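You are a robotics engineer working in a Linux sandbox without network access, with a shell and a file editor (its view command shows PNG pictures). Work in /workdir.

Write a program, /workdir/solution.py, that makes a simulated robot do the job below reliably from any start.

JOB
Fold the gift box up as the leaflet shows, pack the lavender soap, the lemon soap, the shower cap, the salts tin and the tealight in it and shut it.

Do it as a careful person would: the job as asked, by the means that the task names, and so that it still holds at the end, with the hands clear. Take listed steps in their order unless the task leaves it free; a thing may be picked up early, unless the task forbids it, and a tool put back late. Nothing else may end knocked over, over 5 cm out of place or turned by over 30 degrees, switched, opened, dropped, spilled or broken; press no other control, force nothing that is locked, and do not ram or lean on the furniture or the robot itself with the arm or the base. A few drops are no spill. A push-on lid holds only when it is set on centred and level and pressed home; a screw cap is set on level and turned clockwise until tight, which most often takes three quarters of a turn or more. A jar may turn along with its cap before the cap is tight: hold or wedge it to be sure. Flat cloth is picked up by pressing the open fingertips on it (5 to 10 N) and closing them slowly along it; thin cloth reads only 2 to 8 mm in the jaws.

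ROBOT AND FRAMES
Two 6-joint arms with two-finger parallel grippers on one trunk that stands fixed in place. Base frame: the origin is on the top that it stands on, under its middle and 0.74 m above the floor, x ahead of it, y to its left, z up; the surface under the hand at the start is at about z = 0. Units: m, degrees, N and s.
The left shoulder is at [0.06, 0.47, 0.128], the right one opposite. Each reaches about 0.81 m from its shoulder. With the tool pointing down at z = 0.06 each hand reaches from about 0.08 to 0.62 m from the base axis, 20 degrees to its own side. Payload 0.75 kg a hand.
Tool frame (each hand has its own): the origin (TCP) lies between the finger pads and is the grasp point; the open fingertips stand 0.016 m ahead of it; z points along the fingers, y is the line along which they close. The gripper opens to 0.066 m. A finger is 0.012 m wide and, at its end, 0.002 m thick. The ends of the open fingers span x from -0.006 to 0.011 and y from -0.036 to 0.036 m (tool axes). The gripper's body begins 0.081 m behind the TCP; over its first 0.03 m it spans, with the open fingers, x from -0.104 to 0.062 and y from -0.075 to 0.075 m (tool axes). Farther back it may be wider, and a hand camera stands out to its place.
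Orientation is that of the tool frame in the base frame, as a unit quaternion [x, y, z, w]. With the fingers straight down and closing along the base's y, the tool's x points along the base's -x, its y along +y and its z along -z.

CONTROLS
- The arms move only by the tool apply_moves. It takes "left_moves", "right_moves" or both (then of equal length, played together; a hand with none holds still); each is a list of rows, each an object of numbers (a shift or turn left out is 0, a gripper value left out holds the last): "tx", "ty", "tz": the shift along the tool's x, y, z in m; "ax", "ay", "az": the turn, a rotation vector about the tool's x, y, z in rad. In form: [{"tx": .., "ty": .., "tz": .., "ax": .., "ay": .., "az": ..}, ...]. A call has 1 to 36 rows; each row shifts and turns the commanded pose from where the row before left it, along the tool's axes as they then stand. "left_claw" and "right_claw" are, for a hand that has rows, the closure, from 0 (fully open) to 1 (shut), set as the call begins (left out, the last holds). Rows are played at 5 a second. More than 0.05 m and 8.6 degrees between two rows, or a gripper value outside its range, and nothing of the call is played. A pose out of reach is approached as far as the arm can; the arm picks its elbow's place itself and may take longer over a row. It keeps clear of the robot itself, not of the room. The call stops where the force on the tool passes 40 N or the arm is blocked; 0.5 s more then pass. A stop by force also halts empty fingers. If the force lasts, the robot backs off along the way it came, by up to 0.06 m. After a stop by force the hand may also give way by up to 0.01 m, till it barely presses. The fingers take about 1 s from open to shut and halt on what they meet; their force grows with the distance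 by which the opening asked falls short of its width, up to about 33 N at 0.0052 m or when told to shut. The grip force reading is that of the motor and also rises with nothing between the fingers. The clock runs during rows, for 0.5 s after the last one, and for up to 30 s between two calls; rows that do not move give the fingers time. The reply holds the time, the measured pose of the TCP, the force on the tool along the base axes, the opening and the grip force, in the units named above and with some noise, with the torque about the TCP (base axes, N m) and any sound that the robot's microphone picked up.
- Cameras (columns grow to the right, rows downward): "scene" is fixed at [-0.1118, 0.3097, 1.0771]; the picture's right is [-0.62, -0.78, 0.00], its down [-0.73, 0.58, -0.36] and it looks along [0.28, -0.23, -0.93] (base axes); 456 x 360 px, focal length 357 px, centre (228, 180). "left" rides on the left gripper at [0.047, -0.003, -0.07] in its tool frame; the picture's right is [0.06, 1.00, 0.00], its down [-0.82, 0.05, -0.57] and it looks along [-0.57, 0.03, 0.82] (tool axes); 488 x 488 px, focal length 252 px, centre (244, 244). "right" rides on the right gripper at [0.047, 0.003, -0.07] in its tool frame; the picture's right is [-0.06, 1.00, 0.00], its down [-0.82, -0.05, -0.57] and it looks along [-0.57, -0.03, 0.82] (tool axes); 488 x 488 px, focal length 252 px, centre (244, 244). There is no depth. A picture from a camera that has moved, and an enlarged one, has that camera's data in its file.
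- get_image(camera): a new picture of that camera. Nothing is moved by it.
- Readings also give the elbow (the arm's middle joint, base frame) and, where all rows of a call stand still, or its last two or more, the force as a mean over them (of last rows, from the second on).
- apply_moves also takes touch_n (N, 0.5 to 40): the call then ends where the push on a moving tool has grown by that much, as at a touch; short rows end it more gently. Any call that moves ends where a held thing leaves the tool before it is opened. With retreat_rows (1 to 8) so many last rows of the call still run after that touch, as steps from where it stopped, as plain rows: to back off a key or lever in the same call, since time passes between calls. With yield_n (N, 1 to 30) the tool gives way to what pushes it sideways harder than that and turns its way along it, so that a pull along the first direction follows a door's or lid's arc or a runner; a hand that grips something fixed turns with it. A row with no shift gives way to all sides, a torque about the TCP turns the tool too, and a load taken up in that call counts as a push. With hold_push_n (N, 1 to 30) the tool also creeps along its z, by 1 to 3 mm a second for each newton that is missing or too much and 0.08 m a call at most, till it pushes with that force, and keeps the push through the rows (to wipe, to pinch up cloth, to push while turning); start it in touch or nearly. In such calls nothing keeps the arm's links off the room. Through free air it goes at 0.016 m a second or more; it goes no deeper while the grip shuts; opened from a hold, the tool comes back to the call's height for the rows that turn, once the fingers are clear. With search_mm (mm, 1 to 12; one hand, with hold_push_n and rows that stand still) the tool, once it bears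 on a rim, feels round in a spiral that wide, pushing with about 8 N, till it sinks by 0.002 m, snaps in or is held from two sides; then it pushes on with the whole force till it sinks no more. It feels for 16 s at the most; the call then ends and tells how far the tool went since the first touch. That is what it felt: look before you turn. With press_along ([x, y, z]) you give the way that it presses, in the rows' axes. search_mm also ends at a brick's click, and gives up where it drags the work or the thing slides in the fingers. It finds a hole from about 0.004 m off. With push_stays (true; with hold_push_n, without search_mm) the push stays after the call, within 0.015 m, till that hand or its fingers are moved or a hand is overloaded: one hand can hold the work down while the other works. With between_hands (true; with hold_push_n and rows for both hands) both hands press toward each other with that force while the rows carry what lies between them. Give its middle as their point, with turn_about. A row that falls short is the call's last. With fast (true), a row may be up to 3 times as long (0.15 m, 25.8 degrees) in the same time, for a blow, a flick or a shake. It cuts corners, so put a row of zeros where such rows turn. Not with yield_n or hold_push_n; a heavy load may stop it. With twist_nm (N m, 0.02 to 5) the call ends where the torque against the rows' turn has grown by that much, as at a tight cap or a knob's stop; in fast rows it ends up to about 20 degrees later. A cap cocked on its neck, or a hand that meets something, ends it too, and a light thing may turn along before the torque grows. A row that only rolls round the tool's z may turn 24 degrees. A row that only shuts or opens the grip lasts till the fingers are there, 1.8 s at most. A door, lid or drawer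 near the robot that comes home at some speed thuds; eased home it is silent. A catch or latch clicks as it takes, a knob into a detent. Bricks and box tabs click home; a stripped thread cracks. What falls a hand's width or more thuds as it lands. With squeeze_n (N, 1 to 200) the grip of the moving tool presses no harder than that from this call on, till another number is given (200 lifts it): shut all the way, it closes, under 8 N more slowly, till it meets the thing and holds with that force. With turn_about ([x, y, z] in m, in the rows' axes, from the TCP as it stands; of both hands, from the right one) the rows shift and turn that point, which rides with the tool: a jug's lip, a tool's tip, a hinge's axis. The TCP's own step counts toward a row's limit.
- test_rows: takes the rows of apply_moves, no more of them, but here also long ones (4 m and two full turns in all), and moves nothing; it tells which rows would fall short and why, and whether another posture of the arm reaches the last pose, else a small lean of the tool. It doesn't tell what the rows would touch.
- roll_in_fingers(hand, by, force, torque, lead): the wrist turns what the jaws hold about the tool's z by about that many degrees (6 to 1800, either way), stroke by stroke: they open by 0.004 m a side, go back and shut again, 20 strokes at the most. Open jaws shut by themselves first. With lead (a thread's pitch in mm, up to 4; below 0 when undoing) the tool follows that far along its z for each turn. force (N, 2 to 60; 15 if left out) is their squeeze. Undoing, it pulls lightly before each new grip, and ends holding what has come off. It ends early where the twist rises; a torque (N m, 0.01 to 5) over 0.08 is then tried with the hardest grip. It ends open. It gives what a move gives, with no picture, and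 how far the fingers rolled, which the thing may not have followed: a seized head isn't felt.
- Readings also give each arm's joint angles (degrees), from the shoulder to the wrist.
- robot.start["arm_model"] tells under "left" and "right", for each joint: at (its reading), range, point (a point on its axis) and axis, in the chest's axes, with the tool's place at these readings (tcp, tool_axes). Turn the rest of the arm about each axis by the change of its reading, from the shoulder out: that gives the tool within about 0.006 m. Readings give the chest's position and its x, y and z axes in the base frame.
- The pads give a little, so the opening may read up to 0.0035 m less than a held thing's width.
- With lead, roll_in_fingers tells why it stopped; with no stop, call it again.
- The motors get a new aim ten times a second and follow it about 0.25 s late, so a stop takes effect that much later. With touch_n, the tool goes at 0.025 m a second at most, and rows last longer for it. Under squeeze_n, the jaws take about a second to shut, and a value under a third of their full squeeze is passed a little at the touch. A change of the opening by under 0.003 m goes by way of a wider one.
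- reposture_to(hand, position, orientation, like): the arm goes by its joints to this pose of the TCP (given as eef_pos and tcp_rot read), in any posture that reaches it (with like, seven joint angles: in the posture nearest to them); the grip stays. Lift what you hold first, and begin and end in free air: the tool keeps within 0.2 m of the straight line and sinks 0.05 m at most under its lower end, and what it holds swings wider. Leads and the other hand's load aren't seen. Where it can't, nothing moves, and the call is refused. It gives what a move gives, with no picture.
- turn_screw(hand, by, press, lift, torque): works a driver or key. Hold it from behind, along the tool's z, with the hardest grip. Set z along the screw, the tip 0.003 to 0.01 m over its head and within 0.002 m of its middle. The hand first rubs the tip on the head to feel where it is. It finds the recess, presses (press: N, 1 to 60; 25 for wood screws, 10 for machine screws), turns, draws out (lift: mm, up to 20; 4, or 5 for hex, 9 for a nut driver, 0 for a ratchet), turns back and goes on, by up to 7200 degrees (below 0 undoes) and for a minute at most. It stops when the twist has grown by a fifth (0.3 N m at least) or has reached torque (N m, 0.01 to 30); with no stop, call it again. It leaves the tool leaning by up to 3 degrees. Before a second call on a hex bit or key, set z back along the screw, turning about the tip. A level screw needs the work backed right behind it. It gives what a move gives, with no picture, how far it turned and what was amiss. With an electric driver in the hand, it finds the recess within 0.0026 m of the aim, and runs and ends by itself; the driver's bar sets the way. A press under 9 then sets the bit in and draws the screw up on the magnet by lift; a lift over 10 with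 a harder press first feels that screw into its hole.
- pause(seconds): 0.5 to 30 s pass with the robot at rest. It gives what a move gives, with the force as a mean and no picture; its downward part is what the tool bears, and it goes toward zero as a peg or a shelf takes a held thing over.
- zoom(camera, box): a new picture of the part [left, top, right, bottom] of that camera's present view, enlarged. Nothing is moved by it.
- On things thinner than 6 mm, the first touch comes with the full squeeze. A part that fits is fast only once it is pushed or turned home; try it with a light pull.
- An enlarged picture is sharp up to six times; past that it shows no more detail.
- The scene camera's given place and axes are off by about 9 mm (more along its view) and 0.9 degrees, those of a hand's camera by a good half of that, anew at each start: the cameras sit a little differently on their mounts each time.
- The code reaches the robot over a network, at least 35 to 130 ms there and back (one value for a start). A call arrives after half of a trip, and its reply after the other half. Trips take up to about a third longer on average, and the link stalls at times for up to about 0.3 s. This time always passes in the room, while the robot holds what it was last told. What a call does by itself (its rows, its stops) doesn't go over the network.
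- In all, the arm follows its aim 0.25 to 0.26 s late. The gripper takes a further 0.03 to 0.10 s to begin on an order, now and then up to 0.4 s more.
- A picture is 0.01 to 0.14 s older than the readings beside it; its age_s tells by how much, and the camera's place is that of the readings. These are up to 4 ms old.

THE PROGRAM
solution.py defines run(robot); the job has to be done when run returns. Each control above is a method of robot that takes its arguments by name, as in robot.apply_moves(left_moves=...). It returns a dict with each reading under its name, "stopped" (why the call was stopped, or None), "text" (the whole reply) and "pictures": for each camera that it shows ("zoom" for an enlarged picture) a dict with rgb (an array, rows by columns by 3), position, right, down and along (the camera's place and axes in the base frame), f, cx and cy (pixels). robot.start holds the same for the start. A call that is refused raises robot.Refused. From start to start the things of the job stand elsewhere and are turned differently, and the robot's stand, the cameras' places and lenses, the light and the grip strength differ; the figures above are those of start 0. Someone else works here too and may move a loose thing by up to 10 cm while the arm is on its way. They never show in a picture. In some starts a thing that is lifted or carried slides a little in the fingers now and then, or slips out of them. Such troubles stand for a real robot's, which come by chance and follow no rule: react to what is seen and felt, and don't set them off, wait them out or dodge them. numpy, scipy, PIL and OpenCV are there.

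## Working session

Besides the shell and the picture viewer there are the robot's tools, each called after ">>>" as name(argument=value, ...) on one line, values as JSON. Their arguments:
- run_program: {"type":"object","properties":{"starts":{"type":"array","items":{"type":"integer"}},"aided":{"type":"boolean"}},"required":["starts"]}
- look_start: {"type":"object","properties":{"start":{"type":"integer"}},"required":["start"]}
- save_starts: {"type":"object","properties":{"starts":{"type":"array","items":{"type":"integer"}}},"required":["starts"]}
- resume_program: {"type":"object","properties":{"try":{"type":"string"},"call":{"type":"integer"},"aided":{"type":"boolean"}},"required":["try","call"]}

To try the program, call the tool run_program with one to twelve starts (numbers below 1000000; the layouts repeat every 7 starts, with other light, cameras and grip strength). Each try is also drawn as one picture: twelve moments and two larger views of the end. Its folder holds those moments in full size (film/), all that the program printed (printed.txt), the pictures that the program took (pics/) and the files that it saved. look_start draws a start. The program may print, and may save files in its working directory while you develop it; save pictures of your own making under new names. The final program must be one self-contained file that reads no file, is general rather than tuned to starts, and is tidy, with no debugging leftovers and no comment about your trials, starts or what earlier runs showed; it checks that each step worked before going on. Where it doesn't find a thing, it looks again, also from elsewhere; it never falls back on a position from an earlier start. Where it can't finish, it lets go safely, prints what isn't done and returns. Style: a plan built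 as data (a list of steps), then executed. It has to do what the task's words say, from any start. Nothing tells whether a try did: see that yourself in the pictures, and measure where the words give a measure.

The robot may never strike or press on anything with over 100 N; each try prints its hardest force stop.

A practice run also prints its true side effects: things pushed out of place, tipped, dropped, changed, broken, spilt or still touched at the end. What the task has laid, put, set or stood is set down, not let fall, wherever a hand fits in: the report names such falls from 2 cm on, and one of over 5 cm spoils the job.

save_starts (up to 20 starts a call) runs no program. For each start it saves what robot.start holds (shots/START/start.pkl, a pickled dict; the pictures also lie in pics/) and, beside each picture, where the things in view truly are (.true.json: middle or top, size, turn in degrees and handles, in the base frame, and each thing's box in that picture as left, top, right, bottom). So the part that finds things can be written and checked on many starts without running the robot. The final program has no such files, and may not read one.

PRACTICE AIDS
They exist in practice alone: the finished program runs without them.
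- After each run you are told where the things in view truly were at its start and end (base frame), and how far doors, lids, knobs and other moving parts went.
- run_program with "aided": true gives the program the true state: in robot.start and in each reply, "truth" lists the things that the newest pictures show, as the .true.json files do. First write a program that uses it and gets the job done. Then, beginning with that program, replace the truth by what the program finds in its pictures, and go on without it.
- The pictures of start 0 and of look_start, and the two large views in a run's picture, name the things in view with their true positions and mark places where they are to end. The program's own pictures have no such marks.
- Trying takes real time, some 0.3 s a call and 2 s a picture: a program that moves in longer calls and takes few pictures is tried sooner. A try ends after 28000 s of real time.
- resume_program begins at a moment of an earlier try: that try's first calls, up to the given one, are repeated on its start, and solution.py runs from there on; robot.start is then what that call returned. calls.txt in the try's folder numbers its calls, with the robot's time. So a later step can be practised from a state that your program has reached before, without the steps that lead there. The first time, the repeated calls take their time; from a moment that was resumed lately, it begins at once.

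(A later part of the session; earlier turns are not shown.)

View /workdir/tmp/a.png

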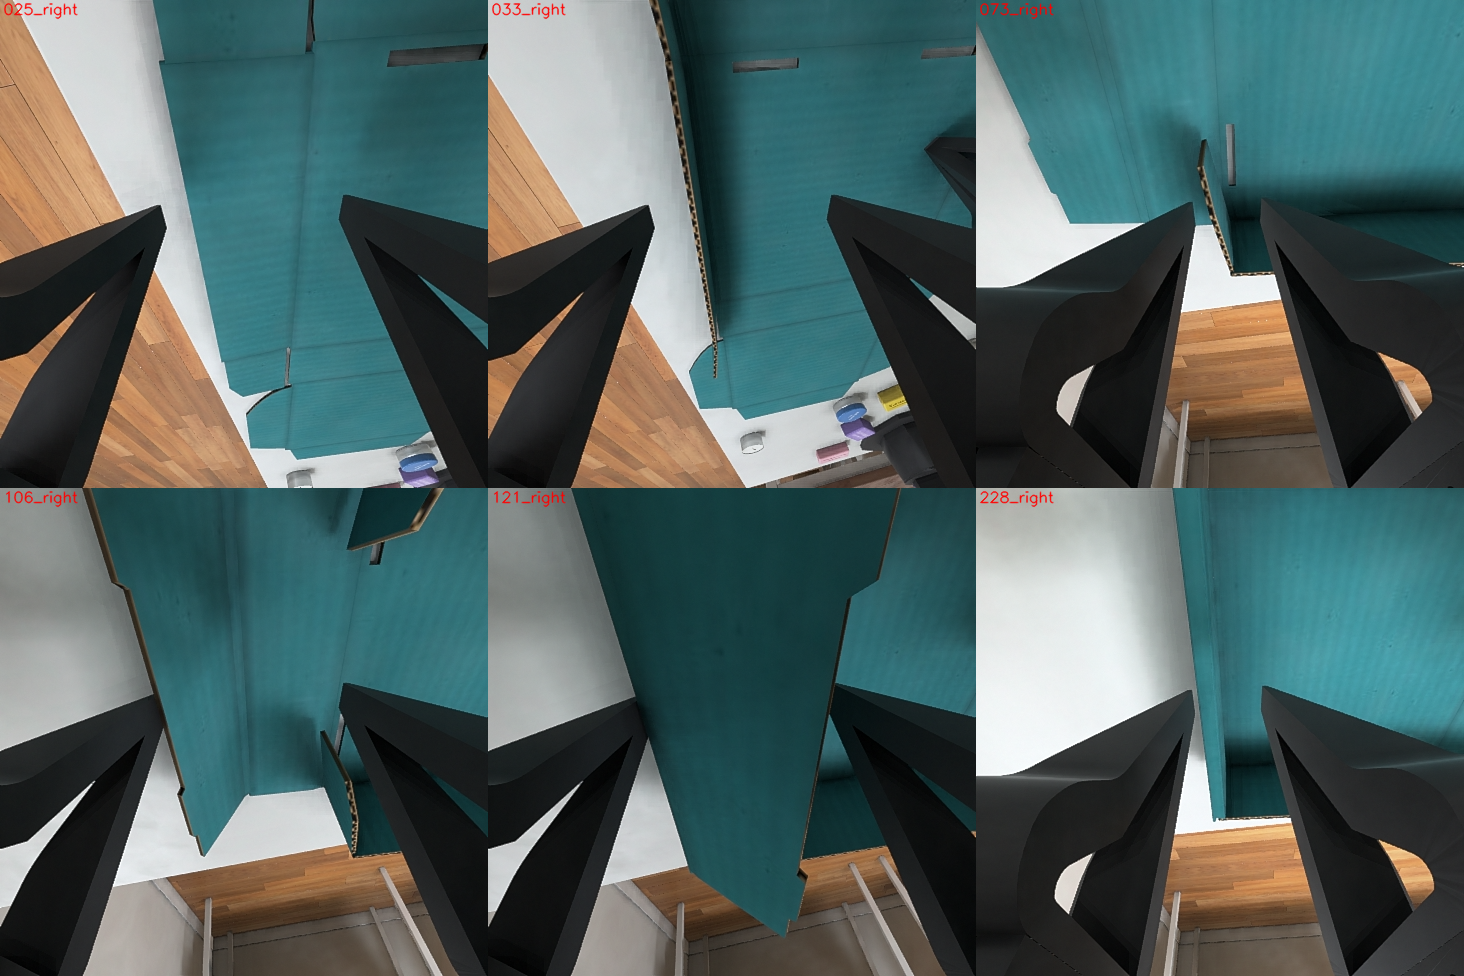

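```bash
cd /workdir; ls; wc -l src/*.py tmp/x1.py
```

```text
lib0.py
mk.sh
old
pics
runs
shots
show.sh
solution.py
src
start0
tmp
   76 src/arm.py
   57 src/body.py
  100 src/card.py
  136 src/cell.py
   54 src/dev.py
   13 src/dev0.py
   44 src/dev1.py
  108 src/dev2.py
   45 src/ground.py
  149 src/jobs.py
  139 src/kin.py
  119 src/ops.py
    4 src/s4.py
  215 tmp/x1.py
 1259 total
```

```bash
cd /workdir; cat src/kin.py src/body.py src/card.py
```

```text
import itertools

import cv2
import numpy as np
from scipy import ndimage
from scipy.spatial.distance import cdist
from scipy.spatial.transform import Rotation

# ---------------------------------------------------------------- poses (4 x 4, may be stacked)
X, Y, Z = np.eye(3)


def vec(*a):
    return np.array(a, float)


def unit(v):
    return np.asarray(v, float) / np.linalg.norm(v)


def cos(degrees):
    return np.cos(np.radians(degrees))


def sin(degrees):
    return np.sin(np.radians(degrees))


def angle_of(y, x):
    return np.degrees(np.arctan2(y, x))


def turn(axis, degrees):
    """Rotation about the x, y or z axis (0, 1, 2)."""
    i, j = (axis + 1) % 3, (axis + 2) % 3
    R = np.zeros(np.shape(degrees) + (3, 3))
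    R[..., axis, axis] = 1
    R[..., i, i] = R[..., j, j] = cos(degrees)
    R[..., j, i] = sin(degrees)
    R[..., i, j] = -R[..., j, i]
    return R


def expm(w):
    return cv2.Rodrigues(np.asarray(w, float))[0]


def logm(R):
    return Rotation.from_matrix(R).as_rotvec()


def pose(p=(0, 0, 0), R=np.eye(3)):
    T = np.zeros(np.broadcast_shapes(np.shape(p)[:-1], np.shape(R)[:-2]) + (4, 4))
    T[..., :3, :3], T[..., :3, 3], T[..., 3, 3] = R, p, 1
    return T


def flat(x, y, yaw):
    return pose(np.stack([x, y, 0 * x], -1), turn(2, yaw))


def yaw_of(T):
    return angle_of(T[..., 1, 0], T[..., 0, 0])


def apply(T, points):
    points = np.asarray(points, float)
    if points.ndim == 1:
        return T[..., :3, :3] @ points + T[..., :3, 3]
    return points @ np.swapaxes(T[..., :3, :3], -1, -2) + T[..., None, :3, 3]


def raised(T, height):
    return pose(height * Z) @ T


def blend(a, b, step=0.03, swing=6.0):
    """Poses on the straight way from a to b, without a."""
    w, shift = logm(a[:3, :3].T @ b[:3, :3]), b[:3, 3] - a[:3, 3]
    n = max(1, int(np.ceil(max(np.linalg.norm(shift) / step, np.degrees(np.linalg.norm(w)) / swing) - 1e-6)))
    return [pose(a[:3, 3] + shift * k / n, a[:3, :3] @ expm(w * k / n)) for k in range(1, n + 1)]


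# ---------------------------------------------------------------- kinematics
SIGN = {"left": -1.0, "right": 1.0}
OTHER = {"left": "right", "right": "left"}
SHOULDER = {hand: vec(0.06, -0.47 * s, 0.128) for hand, s in SIGN.items()}
LOW, HIGH = vec(-150, -90, 20, -110, 12, -172), vec(150, 68, 172, 110, 123, 172)
TIP = 0.016
OPEN = 0.066


def chain(hand, q):
    """Joint points, joint axes and tool pose for six joint angles."""
    s, q = SIGN[hand], np.moveaxis(q, -1, 0)
    R2 = turn(2, s * q[0]) @ turn(1, q[1])
    R3 = R2 @ turn(1, q[2])
    R5 = R3 @ turn(2, s * q[3]) @ turn(1, q[4])
    elbow = SHOULDER[hand] + R2 @ vec(0.06, 0, 0.3)
    wrist = elbow + 0.3 * R3[..., 2]
    shoulder = SHOULDER[hand] + 0 * elbow
    points = np.stack([shoulder, shoulder, elbow, wrist, wrist, wrist], -2)
    axes = np.stack([s * Z + 0 * elbow, R2[..., 1], R2[..., 1], s * R3[..., 2], R5[..., 1], s * R5[..., 2]], -2)
    return points, axes, pose(wrist + 0.2 * R5[..., 2], R5 @ turn(2, s * q[5]))


def fk(hand, q):
    return chain(hand, q)[2]


def ik(hand, T):
    """Joint angles (elbow up) for a tool pose; a pose out of reach gives a stretched elbow."""
    s, R = SIGN[hand], T[..., :3, :3]
    w = T[..., :3, 3] - 0.2 * R[..., 2] - SHOULDER[hand]
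    upper, bend = np.hypot(0.06, 0.3), angle_of(0.06, 0.3)
    r, d = np.hypot(w[..., 0], w[..., 1]), np.linalg.norm(w, axis=-1)

    def corner(a, b, c):
        return np.degrees(np.arccos(np.clip((a * a + b * b - c * c) / (2 * a * b), -1, 1)))
    q1 = s * angle_of(w[..., 1], w[..., 0])
    q2 = angle_of(r, w[..., 2]) - corner(upper, d, 0.3) - bend
    q3 = 180 - corner(upper, 0.3, d) + bend
    M = np.swapaxes(turn(2, s * q1) @ turn(1, q2 + q3), -1, -2) @ R
    return np.stack([q1, q2, q3, s * angle_of(M[..., 1, 2], M[..., 0, 2]),
                     np.degrees(np.arccos(np.clip(M[..., 2, 2], -1, 1))),
                     s * angle_of(M[..., 2, 1], -M[..., 2, 0])], -1)


def aim(point, along, closing, at=(0, 0, TIP)):
    """Tool pose with the fingers along one direction, closing along another, and tool point `at` on a point."""
    z = unit(along)
    y = unit(closing - z * (closing @ z))
    R = np.c_[np.cross(y, z), y, z]
    return pose(point - R @ vec(*at), R)


def leaning(toward, degrees, aside=X, aside_degrees=0):
    """Direction of fingers that point down while the wrist leans toward a side."""
    return unit(-Z - toward * np.tan(np.radians(degrees)) - aside * np.tan(np.radians(aside_degrees)))


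# ---------------------------------------------------------------- clearance
FINGER = np.array([(0.002, 0.002, 0.011, 0.006), (0, 0.006, -0.004, 0.010), (-0.003, 0.011, -0.026, 0.016),
                   (-0.016, 0.016, -0.055, 0.016), (0.016, 0.016, -0.058, 0.016)])
PALM = np.array([(0, 0.045, -0.112, 0.034), (0, -0.045, -0.112, 0.034), (0, 0, -0.118, 0.04),
                 (-0.072, 0, -0.11, 0.035), (0.047, 0, -0.078, 0.02), (0, 0, -0.16, 0.042), (0, 0, -0.2, 0.045)])
FINGERS, HAND = 2 * len(FINGER), 2 * len(FINGER) + len(PALM)
MAST = [((0, 0), 0.055, 0.06), ((0, 0), 0.03, 1.3)]
BASES = [(SHOULDER[hand][:2], 0.11, 0.18) for hand in SIGN]


def with_radii(centres, radii):
    return np.concatenate([centres, np.broadcast_to(np.reshape(radii, (-1, 1)), centres.shape[:-1] + (1,))], -1)


def hand_balls(T, width):
    """Balls (x, y, z, radius) that cover a hand: the fingers first, then the palm."""
    finger = FINGER + (0, width / 2, 0, 0)
    local = np.r_[finger, finger * (1, -1, 1, 1), PALM]
    return with_radii(apply(T, local[:, :3]), local[:, 3])


def balls(hand, q, width):
    """Balls that cover a whole arm."""
    points, _, T = chain(hand, q)
    shoulder, elbow, wrist = (points[..., None, k, :] for k in (1, 2, 3))
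    return np.concatenate([hand_balls(T, width),
                           with_radii(wrist + np.linspace(0.2, 1, 5)[:, None] * (elbow - wrist), 0.042),
                           with_radii(elbow + np.linspace(0.25, 0.75, 3)[:, None] * (shoulder - elbow), 0.05)], -2)


def gap(a, b):
    """For each set of balls in a, the least distance to the balls b."""
    if not len(b):
        return np.ones(a.shape[:-2])
    apart = (cdist(a.reshape(-1, 4)[:, :3], b[:, :3]) - b[:, 3]).min(1)
    return (apart.reshape(a.shape[:-1]) - a[..., 3]).min(-1)


def post_gap(a, xy, radius, top):
    """For each set of balls, the least distance to an upright cylinder."""
    out, up = np.hypot(a[..., 0] - xy[0], a[..., 1] - xy[1]) - radius, a[..., 2] - top
    return (np.where((out > 0) & (up > 0), np.hypot(out, up), np.maximum(out, up)) - a[..., 3]).min(-1)


def joint_room(q):
    """Room left to the joint limits; a degree counts as 2 mm."""
    return 0.002 * np.minimum(q - LOW, HIGH - q).min(-1)


def own_gap(hand, q, a):
    """Room left to the joint limits, the table, the arm's base and the mast."""
    base = SHOULDER[hand][:2]
    gaps = [joint_room(q), (a[..., FINGERS:, 2] - a[..., FINGERS:, 3]).min(-1) - 0.005,
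            post_gap(a[..., :HAND, :], base, 0.12, 0.08), post_gap(a[..., :HAND, :], base, 0.08, 0.18)]
    return np.min(gaps + [post_gap(a, *post) for post in MAST], 0)


# ---------------------------------------------------------------- the blank
# Box frame: origin under the middle of the floor panel, +y toward the lid, z up.
CARD = 0.003
HX, HY, WALL = 0.1015, 0.0915, 0.053
EAR_Y, TOP_Y, INNER_Y, LID_Y, FLAP_Y, WING_X = 0.0885, 0.1445, 0.151, 0.145, 0.3175, 0.0975


def make_panels():
    """name: (parent, point on the crease, crease axis, outline); folding up turns about the axis."""
    def both(half):
        return [(x, y) for x, y in half] + [(-x, y) for x, y in half[::-1]]
    panels = {
        "floor": (None, None, None, both([(HX, -HY), (HX, HY)])),
        "front": ("floor", (0, -HY), (-1, 0), both([(0.1028, -TOP_Y), (0.1028, -HY)])),
        "top": ("front", (0, -TOP_Y), (-1, 0), both([(0.0988, -INNER_Y), (0.0988, -TOP_Y)])),
        "inner": ("top", (0, -INNER_Y), (-1, 0), both([(0.039, -0.2025), (0.040, -0.2055), (0.072, -0.2055),
                                                       (0.073, -0.2025), (0.097, -0.2025), (0.0988, -INNER_Y)])),
        "back": ("floor", (0, HY), (1, 0), both([(HX, HY), (HX, LID_Y)])),
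        "lid": ("back", (0, LID_Y), (1, 0), both([(WING_X, LID_Y), (WING_X, FLAP_Y)])),
        "flap": ("lid", (0, FLAP_Y), (1, 0), both([(0.0917, FLAP_Y), (0.0802, 0.3615)])),
    }
    for s, tag in ((1, "+"), (-1, "-")):
        def put(points, t=1):
            return [(s * x, t * y) for x, y in points][::s * t]
        panels["side" + tag] = ("floor", (s * HX, 0), (0, -s),
                                put([(HX, -EAR_Y), (0.1544, -EAR_Y), (0.1544, EAR_Y), (HX, EAR_Y)]))
        ear = [(0.1043, EAR_Y), (0.1524, EAR_Y), (0.1524, 0.1283), (0.1428, 0.1483), (0.1043, 0.1483)]
        panels["front ear" + tag] = ("side" + tag, (0, -EAR_Y), (-1, 0), put(ear, -1))
        panels["back ear" + tag] = ("side" + tag, (0, EAR_Y), (1, 0), put(ear))
        panels["wing" + tag] = ("lid", (s * WING_X, 0), (0, -s),
                                put([(WING_X, 0.1515), (0.110, 0.1555), (0.1215, 0.166), (0.132, 0.181),
                                     (0.1419, 0.200), (0.1419, 0.2925), (WING_X, 0.309)]))
    return panels


PANELS = make_panels()
NAMES = list(PANELS)
SLOTS = [[(a, -0.0878), (a, -0.0832), (b, -0.0832), (b, -0.0878)] for a, b in ((0.038, 0.0745), (-0.0745, -0.038))]


def frames(angles):
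    """For each panel the pose that takes its flat coordinates into the box frame."""
    out = {"floor": np.eye(4)}
    for name, (parent, point, axis, _) in PANELS.items():
        if parent:
            R, pivot = expm(np.radians(angles.get(name, 0.0)) * vec(*axis, 0)), vec(*point, CARD / 2)
            out[name] = out[parent] @ pose(pivot - R @ pivot, R)
    return out


def inside(outline, xy, margin=0.0):
    """Which points lie in the convex hull of an outline, at least margin from its rim."""
    hull = cv2.convexHull(np.float32(outline))[:, 0].astype(float)
    edge = np.roll(hull, -1, 0) - hull
    normal = np.c_[edge[:, 1], -edge[:, 0]] / np.linalg.norm(edge, axis=1)[:, None]
    return (xy @ normal.T - (hull * normal).sum(1) < -margin).all(1)


def make_samples(gap=0.005):
    """Points along the panels' edges: panel, place, outward normal, and whether it is a crease."""
    found = []
    rims = [(n, PANELS[n][3]) for n in NAMES] + [("floor", s) for s in SLOTS]
    for name, outline in rims:
        pts = np.array(outline)
        others = [n for n in NAMES if PANELS[n][0] == name or PANELS[name][0] == n]
        for a, b in zip(pts, np.roll(pts, -1, 0)):
            length = np.linalg.norm(b - a)
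            n = int(round(length / gap))
            normal = vec(b[1] - a[1], a[0] - b[0]) / length
            for k in range(n if length > 0.004 else 0):
                p = a + (b - a) * (k + 0.5) / n
                meets = [o for o in others if inside(PANELS[o][3], (p + 0.0005 * normal)[None])[0]]
                if not meets or meets[0] != PANELS[name][0]:
                    found.append((NAMES.index(name), *p, *normal, NAMES.index(meets[0]) if meets else -1))
    found = np.array(found)
    return found[:, 0].astype(int), found[:, 1:3], found[:, 3:5], found[:, 5].astype(int)


S_PANEL, S_XY, S_OUT, S_CREASE = make_samples()


def make_cover(name, gap=0.02):
    """Points that cover a panel."""
    grid = np.mgrid[-0.16:0.16:gap, -0.21:0.37:gap].reshape(2, -1).T
    xy = np.r_[S_XY[S_PANEL == NAMES.index(name)][::3], grid[inside(PANELS[name][3], grid)], PANELS[name][3]]
    return np.c_[xy, np.full(len(xy), CARD / 2)]


COVER = {name: make_cover(name) for name in NAMES}


def card_points(angles, names=NAMES):
    places = frames(angles)
    return np.concatenate([apply(places[name], COVER[name]) for name in names])


def card_balls(box, angles):
    return with_radii(apply(box, card_points(angles)), 0.003)
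```

```bash
cd /workdir; cat src/arm.py src/cell.py src/ops.py src/dev.py
```

```text
# ---------------------------------------------------------------- the arms
STIFFNESS = vec(2.5, 3.0, 4.0, 0.8, 1.5, 0.5)  # N m per degree
ROW = ("tx", "ty", "tz", "ax", "ay", "az")


class Trouble(Exception):
    """A step cannot go on as planned."""


class Arm:
    """One arm: turns true tool poses into rows, allowing for joint offsets, sag and friction."""

    def __init__(self, hand, reading):
        self.hand = hand
        self.offset, self.bias, self.push = np.zeros(6), np.zeros(6), np.zeros(3)
        self.read(reading)
        self.command, self.aim, self.goal = self.raw, self.pose, self.q

    def read(self, r):
        self.raw = pose(r[self.hand + "_eef_pos"], Rotation.from_quat(r[self.hand + "_tcp_rot"]).as_matrix())
        coarse, fine = np.delete(vec(*r[self.hand + "_joint angles"]), 2), ik(self.hand, self.raw)
        self.q = fine if np.abs(fine - coarse).max() < 1.5 else coarse
        self.force, self.width = vec(*r[self.hand + "_force"]), r[self.hand + "_grip_width"]

    @property
    def pose(self):
        return fk(self.hand, self.q + self.offset)

    @property
    def balls(self):
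        return balls(self.hand, self.q + self.offset, self.width)

    def lag(self, q, way):
        """Where the joints come to rest relative to their command when they arrive moving that way."""
        points, axes, T = chain(self.hand, q)
        masses = ((0.8, 0.2 * points[1] + 0.8 * points[2]), (0.8, (points[2] + points[3]) / 2),
                  (0.9, points[3] + T[:3, :3] @ vec(-0.02, 0, 0.09)))
        load = sum(axes[1] @ np.cross(c - points[1], -9.8 * m * Z) for m, c in masses)
        friction = vec(0.17, 0.6 + 0.08 * load, 0.55, 0.15, 0.3, 0.22)
        return self.bias + vec(0, 0.2 * load - 0.5, 0, 0, 0, 0) - way * friction

    def rows(self, path, push):
        """For each pose of the path, and two more to settle, the rows that lead there; push is a force to exert."""
        q, commands, way = self.q, [], np.zeros(6)
        for k, T in enumerate(path):
            new = ik(self.hand, T) - self.offset
            way = np.clip((new - q) / 0.12, -1, 1) if np.abs(new - q).max() > 1e-6 else way
            q = new
            points, axes, _ = chain(self.hand, q)
            force = push if k else (push + self.push) / 2
            give = np.cross(axes, T[:3, 3] - points) @ force / STIFFNESS
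            commands.append(fk(self.hand, q + give - self.lag(q, way)))
        give = np.cross(axes, T[:3, 3] - points) @ push / STIFFNESS
        commands += [fk(self.hand, q + give - self.lag(q, share * way)) for share in (1, 0.4)]
        self.aim, self.push, self.goal = path[-1], push, q
        groups = []
        for command in commands:
            groups.append([])
            for T in blend(self.command, command, 0.048, 8.3):
                step = np.linalg.inv(self.command) @ T
                groups[-1].append(dict(zip(ROW, map(float, np.r_[step[:3, 3], logm(step[:3, :3])]))))
                self.command = T
        return groups

    def learn(self):
        """After a move through free air: take in how far the arm fell short."""
        miss = self.q - self.goal
        if np.abs(miss).max() > 2.5:
            self.command = fk(self.hand, self.q - self.lag(self.q, 0))
        else:
            self.bias += 0.5 * np.clip(miss, -1, 1)

    def halt(self):
        self.command, self.aim, self.push = self.raw, self.pose, np.zeros(3)


# ---------------------------------------------------------------- moving both arms
class Option:
    """One way for a hand to do its part: its key poses in the box frame, and what it costs."""

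    def __init__(self, keys, width, cost=0.0, handles=True, **details):
        self.keys, self.width, self.cost, self.handles = np.array(keys), width, cost, handles
        self.__dict__.update(details)


class Cell:
    """The robot and what it believes about the table."""

    def __init__(self, robot):
        self.robot = robot
        self.arms = {hand: Arm(hand, robot.start) for hand in SIGN}
        self.box, self.angles, self.items = np.eye(4), {}, {}
        self.fixed = np.zeros((0, 4))
        self.chance = np.random.default_rng(0)

    def take(self, reply):
        self.reply = reply
        for arm in self.arms.values():
            arm.read(reply)

    def play(self, paths, push=None, claw=None, carrying=False, **limits):
        """Lead hands along their paths together; push gives forces (N) and claw the jaws' openings (m)."""
        length = max(len(path) for path in paths.values())
        groups = {hand: self.arms[hand].rows(list(path) + [path[-1]] * (length - len(path)),
                                             (push or {}).get(hand, np.zeros(3))) for hand, path in paths.items()}
        rows = {hand: [] for hand in paths}
        for step in zip(*groups.values()):
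            for hand, group in zip(groups, step):
                rows[hand] += group + [{}] * (max(map(len, step)) - len(group))
        claws = {hand + "_claw": float(np.clip(1 - width / OPEN, 0, 1)) for hand, width in (claw or {}).items()}
        for k in range(0, max(map(len, rows.values())), 36):
            moves = {hand + "_moves": rows[hand][k:k + 36] for hand in rows}
            self.take(self.robot.apply_moves(**moves, **claws, **limits))
            if "out of reach" in self.reply["text"]:
                for hand in paths:
                    self.arms[hand].halt()
                raise Trouble("a pose was out of reach")
            if self.reply["stopped"]:
                pushing = {hand: (arm.aim, arm.push) for hand, arm in self.arms.items() if arm.push.any()}
                for arm in self.arms.values():
                    arm.halt()
                if "left the tool" not in self.reply["stopped"] or carrying:
                    raise Trouble(self.reply["stopped"])
                ends = {hand: [T] for hand, (T, _) in pushing.items()} | {hand: paths[hand][-1:] for hand in paths}
                return self.play(ends, {hand: force for hand, (_, force) in pushing.items()}, claw, True)

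    def go(self, hand, goal, step=0.03, push=np.zeros(3), claw=None, **limits):
        self.play({hand: blend(self.arms[hand].aim, goal, step)}, {hand: push},
                  None if claw is None else {hand: claw}, **limits)

    def wait(self, seconds):
        self.take(self.robot.pause(seconds=seconds))

    def loose(self, without=()):
        """Balls that cover the items on the table and all else that stands there."""
        return np.concatenate([self.fixed] + [item.balls for name, item in self.items.items()
                                              if name not in without and not item.packed])

    def travel(self, hand, goal, claw=None, **limits):
        """Go to a pose through free air: straight up, across by the joints, and straight down."""
        arm = self.arms[hand]
        width = max(arm.width, claw or 0)
        things = np.r_[self.loose(), card_balls(self.box, self.angles)]
        other = self.arms[OTHER[hand]].balls

        def room(q, skip=0):
            a = balls(hand, q, width)
            return np.min([own_gap(hand, q, a), gap(a, other) - 0.02, gap(a[:, skip:], things) - 0.005,
                           (a[:, skip:, 2] - a[:, skip:, 3]).min(1) - 0.005], 0)

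        def ladder(T):
            """Joint angles on the way straight up from a pose, as far as that way is clear."""
            q = ik(hand, np.array([raised(T, h) for h in np.arange(0, 0.3, 0.02)]))
            clear = room(q, FINGERS)
            return q[:np.argmax(np.r_[clear, -1] < min(clear[0], 0) - 0.004)]

        def across(a, b):
            n = max(len(blend(fk(hand, a), fk(hand, b), 0.042, 7.2)), int(np.abs(b - a).max() / 7.2) + 1)
            return a + (b - a) * np.arange(1, n + 1)[:, None] / n

        up, down = ladder(arm.aim), ladder(goal)
        least = min(0, room(up[:1], FINGERS)[0], room(down[:1], FINGERS)[0]) - 0.003
        ends = [(i, j) for i, j in itertools.product(np.flatnonzero(room(up) > least),
                                                     np.flatnonzero(room(down) > least))]
        ends.sort(key=lambda e: e[0] + e[1] + 0.5 * abs(e[0] - e[1]))
        tries = [(end, 0) for end in ends[:40:2] + ends[40::9]]
        tries += [(ends[self.chance.integers(len(ends))], 6 + k / 12) for k in range(400 if ends else 0)]
        for (i, j), spread in tries:
            via = (up[i] + down[j]) / 2 + spread * self.chance.normal(size=6) * (1, 1, 1, 0.5, 1, 1)
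            via[1] -= spread / 2
            middle = np.r_[across(up[i], via), across(via, down[j])] if spread else across(up[i], down[j])
            stops = np.r_[up[i:i + 1], middle]
            if room(np.r_[middle, (stops[1:] + stops[:-1]) / 2]).min() > least:
                way = np.r_[up[i:0:-2][::-1], middle, down[:j][::2][::-1]]
                self.play({hand: list(fk(hand, way[:-1])) + [goal]}, None,
                          None if claw is None else {hand: claw}, **limits)
                arm.learn()
                return
        raise Trouble("no free way for the %s hand" % hand)

    def rank(self, hand, options, box, standing, things):
        """The options that a hand can carry out with the box at this pose, best first, each with its balls."""
        keys = np.array([o.keys for o in options])
        q = ik(hand, box @ np.concatenate([keys, raised(keys[:, :1], 0.04)], 1))
        good = np.flatnonzero(((q > LOW) & (q < HIGH)).all((1, 2))
                              & (np.abs(np.diff(q[:, :-1], axis=1)).max((1, 2), initial=0) < 120))
        if not len(good):
            return []
        q, options = q[good], [options[k] for k in good]
        a = balls(hand, q, options[0].width)
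        room = np.min([own_gap(hand, q, a), gap(a[..., :HAND + 2, :], things) - 0.004,
                       gap(a[..., FINGERS * options[0].handles:HAND, :], standing) - 0.004], 0).min(1)
        cost = (np.array([o.cost for o in options]) + 100 * np.maximum(0.015 - room, 0)
                + np.abs(q[:, 0] - self.arms[hand].q).max(1) / 200)
        return [(cost[k], options[k], a[k]) for k in np.argsort(cost) if room[k] > 0]

    def pair(self, variants, box, things):
        """The best (cost, hand, its option, the other hand's option) among variants of a two-handed job."""
        best, standing = None, card_balls(box, self.angles)
        standing = standing[standing[:, 2] > 0.01]
        for hand, works, holds in variants:
            worked = self.rank(hand, works, box, standing, things)[:8]
            held = self.rank(OTHER[hand], holds, box, standing, things)[:400] if worked else []
            for cost, work, a in worked if held else []:
                apart = gap(np.array([h[2] for h in held]), a.reshape(-1, 4)).min(1)
                for (more, hold, _), room in zip(held, apart):
                    total = cost + more + 60 * max(0.03 - room, 0)
                    if room > 0.014 and (best is None or total < best[0]):
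                        best = total, hand, work, hold
        return best


# ---------------------------------------------------------------- folding
def press_options(spots, costs):
    """Ways to pin the card at one of these spots with shut fingers."""
    options = []
    for spot, cost in zip(spots, costs):
        for heading, tilt in [(0, 0)] + list(itertools.product(range(0, 360, 45), (18, 34))):
            toward = turn(2, heading) @ X
            for roll in (0, 90, 180, 270):
                T = aim(vec(*spot, CARD), leaning(toward, tilt), turn(2, heading + roll) @ X)
                corners = apply(T, [(x, y, TIP) for x in (-0.006, 0.009) for y in (-0.002, 0.002)])
                options.append(Option([raised(T, CARD - corners[:, 2].min())], 0, cost + tilt / 60, False))
    return options


def press(cell, hand, option, force=14):
    T = cell.box @ option.keys[0]
    cell.travel(hand, raised(T, 0.015), claw=0)
    cell.go(hand, T, step=0.008, push=-force * Z)


def release(cell, hand):
    cell.go(hand, raised(cell.arms[hand].aim, 0.03))


class Lever:
    """Poses of an open hand whose outer finger works on a flap that lies beyond a crease."""

    def __init__(self, crease, out, length, roll):
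        self.crease, self.out, self.length, self.roll = vec(*crease, 0), out, length, roll
        self.tip = vec(0.002, roll * OPEN / 2, TIP)

    def at(self, angle, radius, tilt, height=0.0):
        point = self.crease + radius * (self.out * cos(angle) + Z * sin(angle)) + height * Z
        return aim(point, leaning(self.out, tilt), self.roll * self.out, self.tip)

    def hand_at(self, out, height, tilt, width=OPEN):
        return aim(self.crease + out * self.out + height * Z, leaning(self.out, tilt), self.roll * self.out,
                   (0.002, self.roll * width / 2, TIP))

    def place(self, cell, hand):
        """Where the fingertip is, as its radius and angle about the crease."""
        v = apply(np.linalg.inv(cell.box) @ cell.arms[hand].pose, self.tip) - self.crease
        return np.hypot(v @ self.out, v[2]), angle_of(v[2], v @ self.out)


def flap_variants(name):
    s = -1 if name.endswith("-") else 1
    if name.startswith("side"):
        out, length, top = s * X, 0.053, 140
        places = [((s * HX, y), [(-s * x, y + d) for x in (0.07, 0.03) for d in (0, 0.02) if y + d < 0.075])
                  for y in (0.06, 0.03, 0.0, -0.04)]
    elif name.startswith("wing"):
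        out, length, top = s * X, 0.0444, 170
        places = [((s * WING_X, y), [(-s * x, y - d) for x in (0.065, 0.03) for d in (0, 0.02)]) for y in (0.22, 0.25)]
    elif name == "flap":
        out, length, top = Y, 0.044, 170
        places = [((x, FLAP_Y), [(x, 0.17), (x, 0.19)]) for x in (0.0, -0.03, 0.03)]
    else:
        out, length, top = -Y, 0.0515, 60
        places = [((x, -INNER_Y), [(x, 0.0), (x, 0.03), (x, 0.06)]) for x in (0.0, -0.022, 0.022)]
    variants = []
    for crease, spots in places:
        works = []
        for roll in (1, -1):
            lever = Lever(crease, out, length, roll)
            keys = [lever.at(0, length + 0.012, 5), lever.at(45, length, 5),
                    lever.at(min(top, 90), 0.038, 10), lever.at(top, 0.038, 10)]
            works.append(Option(keys, OPEN, lever=lever))
        holds = press_options(spots, np.arange(len(spots)) * 0.1)
        variants += [(hand, works, holds) for hand in SIGN]
    return variants


def rest_pose(hand):
    s = SIGN[hand]
    return fk(hand, vec(35, 0, 95, 0, 85, 0))


def engage(cell, variants):
    """Choose how to do a two-handed job, bring the working hand over its start and pin the card with the other."""
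    best = cell.pair(variants, cell.box, cell.loose())
    if best is None:
        raise Trouble("no way to reach")
    _, hand, work, hold = best
    holder = OTHER[hand]
    say('engage',hand,round(best[0],2),work.keys[0][:3,3],hold.keys[0][:3,3],hold.keys[0][:3,2])
    start = cell.box @ raised(work.keys[0], 0.02)
    for arm in cell.arms.values():
        if arm.push.any():
            release(cell, arm.hand)
    order = [(hand, start, work.width), (holder, cell.box @ raised(hold.keys[0], 0.015), 0)]
    for first, second in (order, order[::-1]):
        if gap(balls(first[0], ik(first[0], first[1]), first[2]), cell.arms[second[0]].balls) > 0.02:
            break
    else:
        cell.travel(second[0], rest_pose(second[0]))
    cell.travel(*first)
    cell.travel(*second)
    cell.go(holder, cell.box @ hold.keys[0], step=0.008, push=-3 * Z)
    cell.go(holder, cell.box @ hold.keys[0], step=0.008, push=-12 * Z)
    return hand, work


def shove(cell, target):
    """Slide the flat blank under one fingertip; it keeps its heading."""
    shift = pose(target[:3, 3] - cell.box[:3, 3])
    back = np.linalg.inv(cell.box) @ shift @ cell.box
    options = press_options([(0, 0), (0.04, 0), (-0.04, 0), (0, 0.04), (0, -0.04)], [0, 0.2, 0.2, 0.2, 0.2])
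    for o in options:
        o.keys = np.array([o.keys[0], back @ o.keys[0]])
    ranked = [(cost, k, hand, o) for hand in SIGN
              for k, (cost, o, _) in enumerate(cell.rank(hand, options, cell.box, [], cell.loose()))]
    _, _, hand, option = min(ranked)
    press(cell, hand, option, 6)
    cell.go(hand, cell.box @ option.keys[1], step=0.012, push=-6 * Z + 3 * unit(shift[:3, 3]))
    cell.box = shift @ cell.box
    release(cell, hand)


import pickle, time
np.set_printoptions(precision=4,suppress=True,linewidth=160)
def say(*a):
    with open('log.txt','a') as f: print(*a,file=f)
class Counter:
    def __init__(s,robot,n=0): s.r=robot; s.n=n; s.start=robot.start; s.Refused=robot.Refused
    def __getattr__(s,k):
        def f(**kw):
            out=getattr(s.r,k)(**kw); s.n+=1; return out
        return f
class Thing:
    packed=False
    def __init__(s,c): s.balls=np.array([[*c[:2],.01,.04]])
class Lab(Cell):
    def __init__(s,robot,state=None):
        Cell.__init__(s,Counter(robot))
        s.arms['left'].offset=vec(0.33,-0.48,0.42,0.29,-1.07,2.6); s.arms['right'].offset=vec(-0.45,0.23,-0.41,0.45,0.57,1.77)
        for a in s.arms.values(): a.aim=a.pose
        s.fixed=np.array([[.03,.16,.018,.034]]+[[-.06-.75*h,y,h,.012] for h in np.arange(0,.26,.02) for y in np.arange(-.3,.13,.02)])
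        for t in robot.start.get('truth',[]):
            if not t['name'].startswith(('gift','leaf','sock')): s.items[t['name']]=Thing(t['centre'])
        if state:
            d=pickle.load(open('/workdir/runs/%s/st%d.pkl'%state,'rb')); s.robot.n=state[1]
            for h in SIGN: s.arms[h].__dict__.update(d['arms'][h])
            s.box,s.angles=d['box'],d['angles']; s.items={k:Thing(v) for k,v in d['items'].items()}
    def save(s):
        pickle.dump(dict(arms={h:a.__dict__ for h,a in s.arms.items()},box=s.box,angles=s.angles,items={k:v.balls[0] for k,v in s.items.items()}),open('st%d.pkl'%s.robot.n,'wb'))
    def play(s,paths,*a,**k):
        try: Cell.play(s,paths,*a,**k)
        finally:
            for h in paths:
                A=s.arms[h]; T=A.pose; B=s.box[:3,:3].T
                say(s.robot.n,h[0],'t%.0f'%s.reply['t'],'err',np.round(B@(T-paths[h][-1])[:3,3]*1000,1),'F',np.round(B@A.force),'w',round(A.width*1000,1),s.reply['stopped'] or '',[l for l in s.reply['text'].split(chr(10)) if 'click' in l or 'sound' in l or 'hear' in l] or '')
                if np.linalg.norm((T-paths[h][-1])[:3,3])>.02: say('TEXT',[l for l in s.reply['text'].split(chr(10)) if 'reach' in l],np.round(A.q))
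            s.save()
    def locate(s,cam='scene'):
        r=s.robot.get_image(camera=cam)
        t={x['name'][9:]:x for x in r['truth'] if x['name'].startswith('gift box')}
        if '' in t:
            ys=[t['']['yaw']]
            for k,o in (('front wall',180),('back wall',0),('right side',-90),('left side',90),('lid',0)):
                if k in t: ys.append((angle_of(t[k]['axis'][1],t[k]['axis'][0])-o+180)%360-180)
            s.box=flat(*t['']['centre'][:2],np.mean([y for y in ys if abs(y-ys[0])<1.2]))
        seen={}
        for k,x in t.items():
            if 'now' in x:
                k=k.replace('lid ','').replace('wall top','top').replace(' wall','')
                k=k[6:]+'+' if k.startswith('right') else k[5:]+'-' if k.startswith('left') else k
                if abs(x['now']-s.angles.get(k,0))>.35: seen[k]=x['now']
                s.angles[k]=x['now']
        say('  *',s.robot.n,cam,s.box[:2,3],round(yaw_of(s.box),1),t['']['tilt'] if '' in t else None,seen)
        s.save()
```

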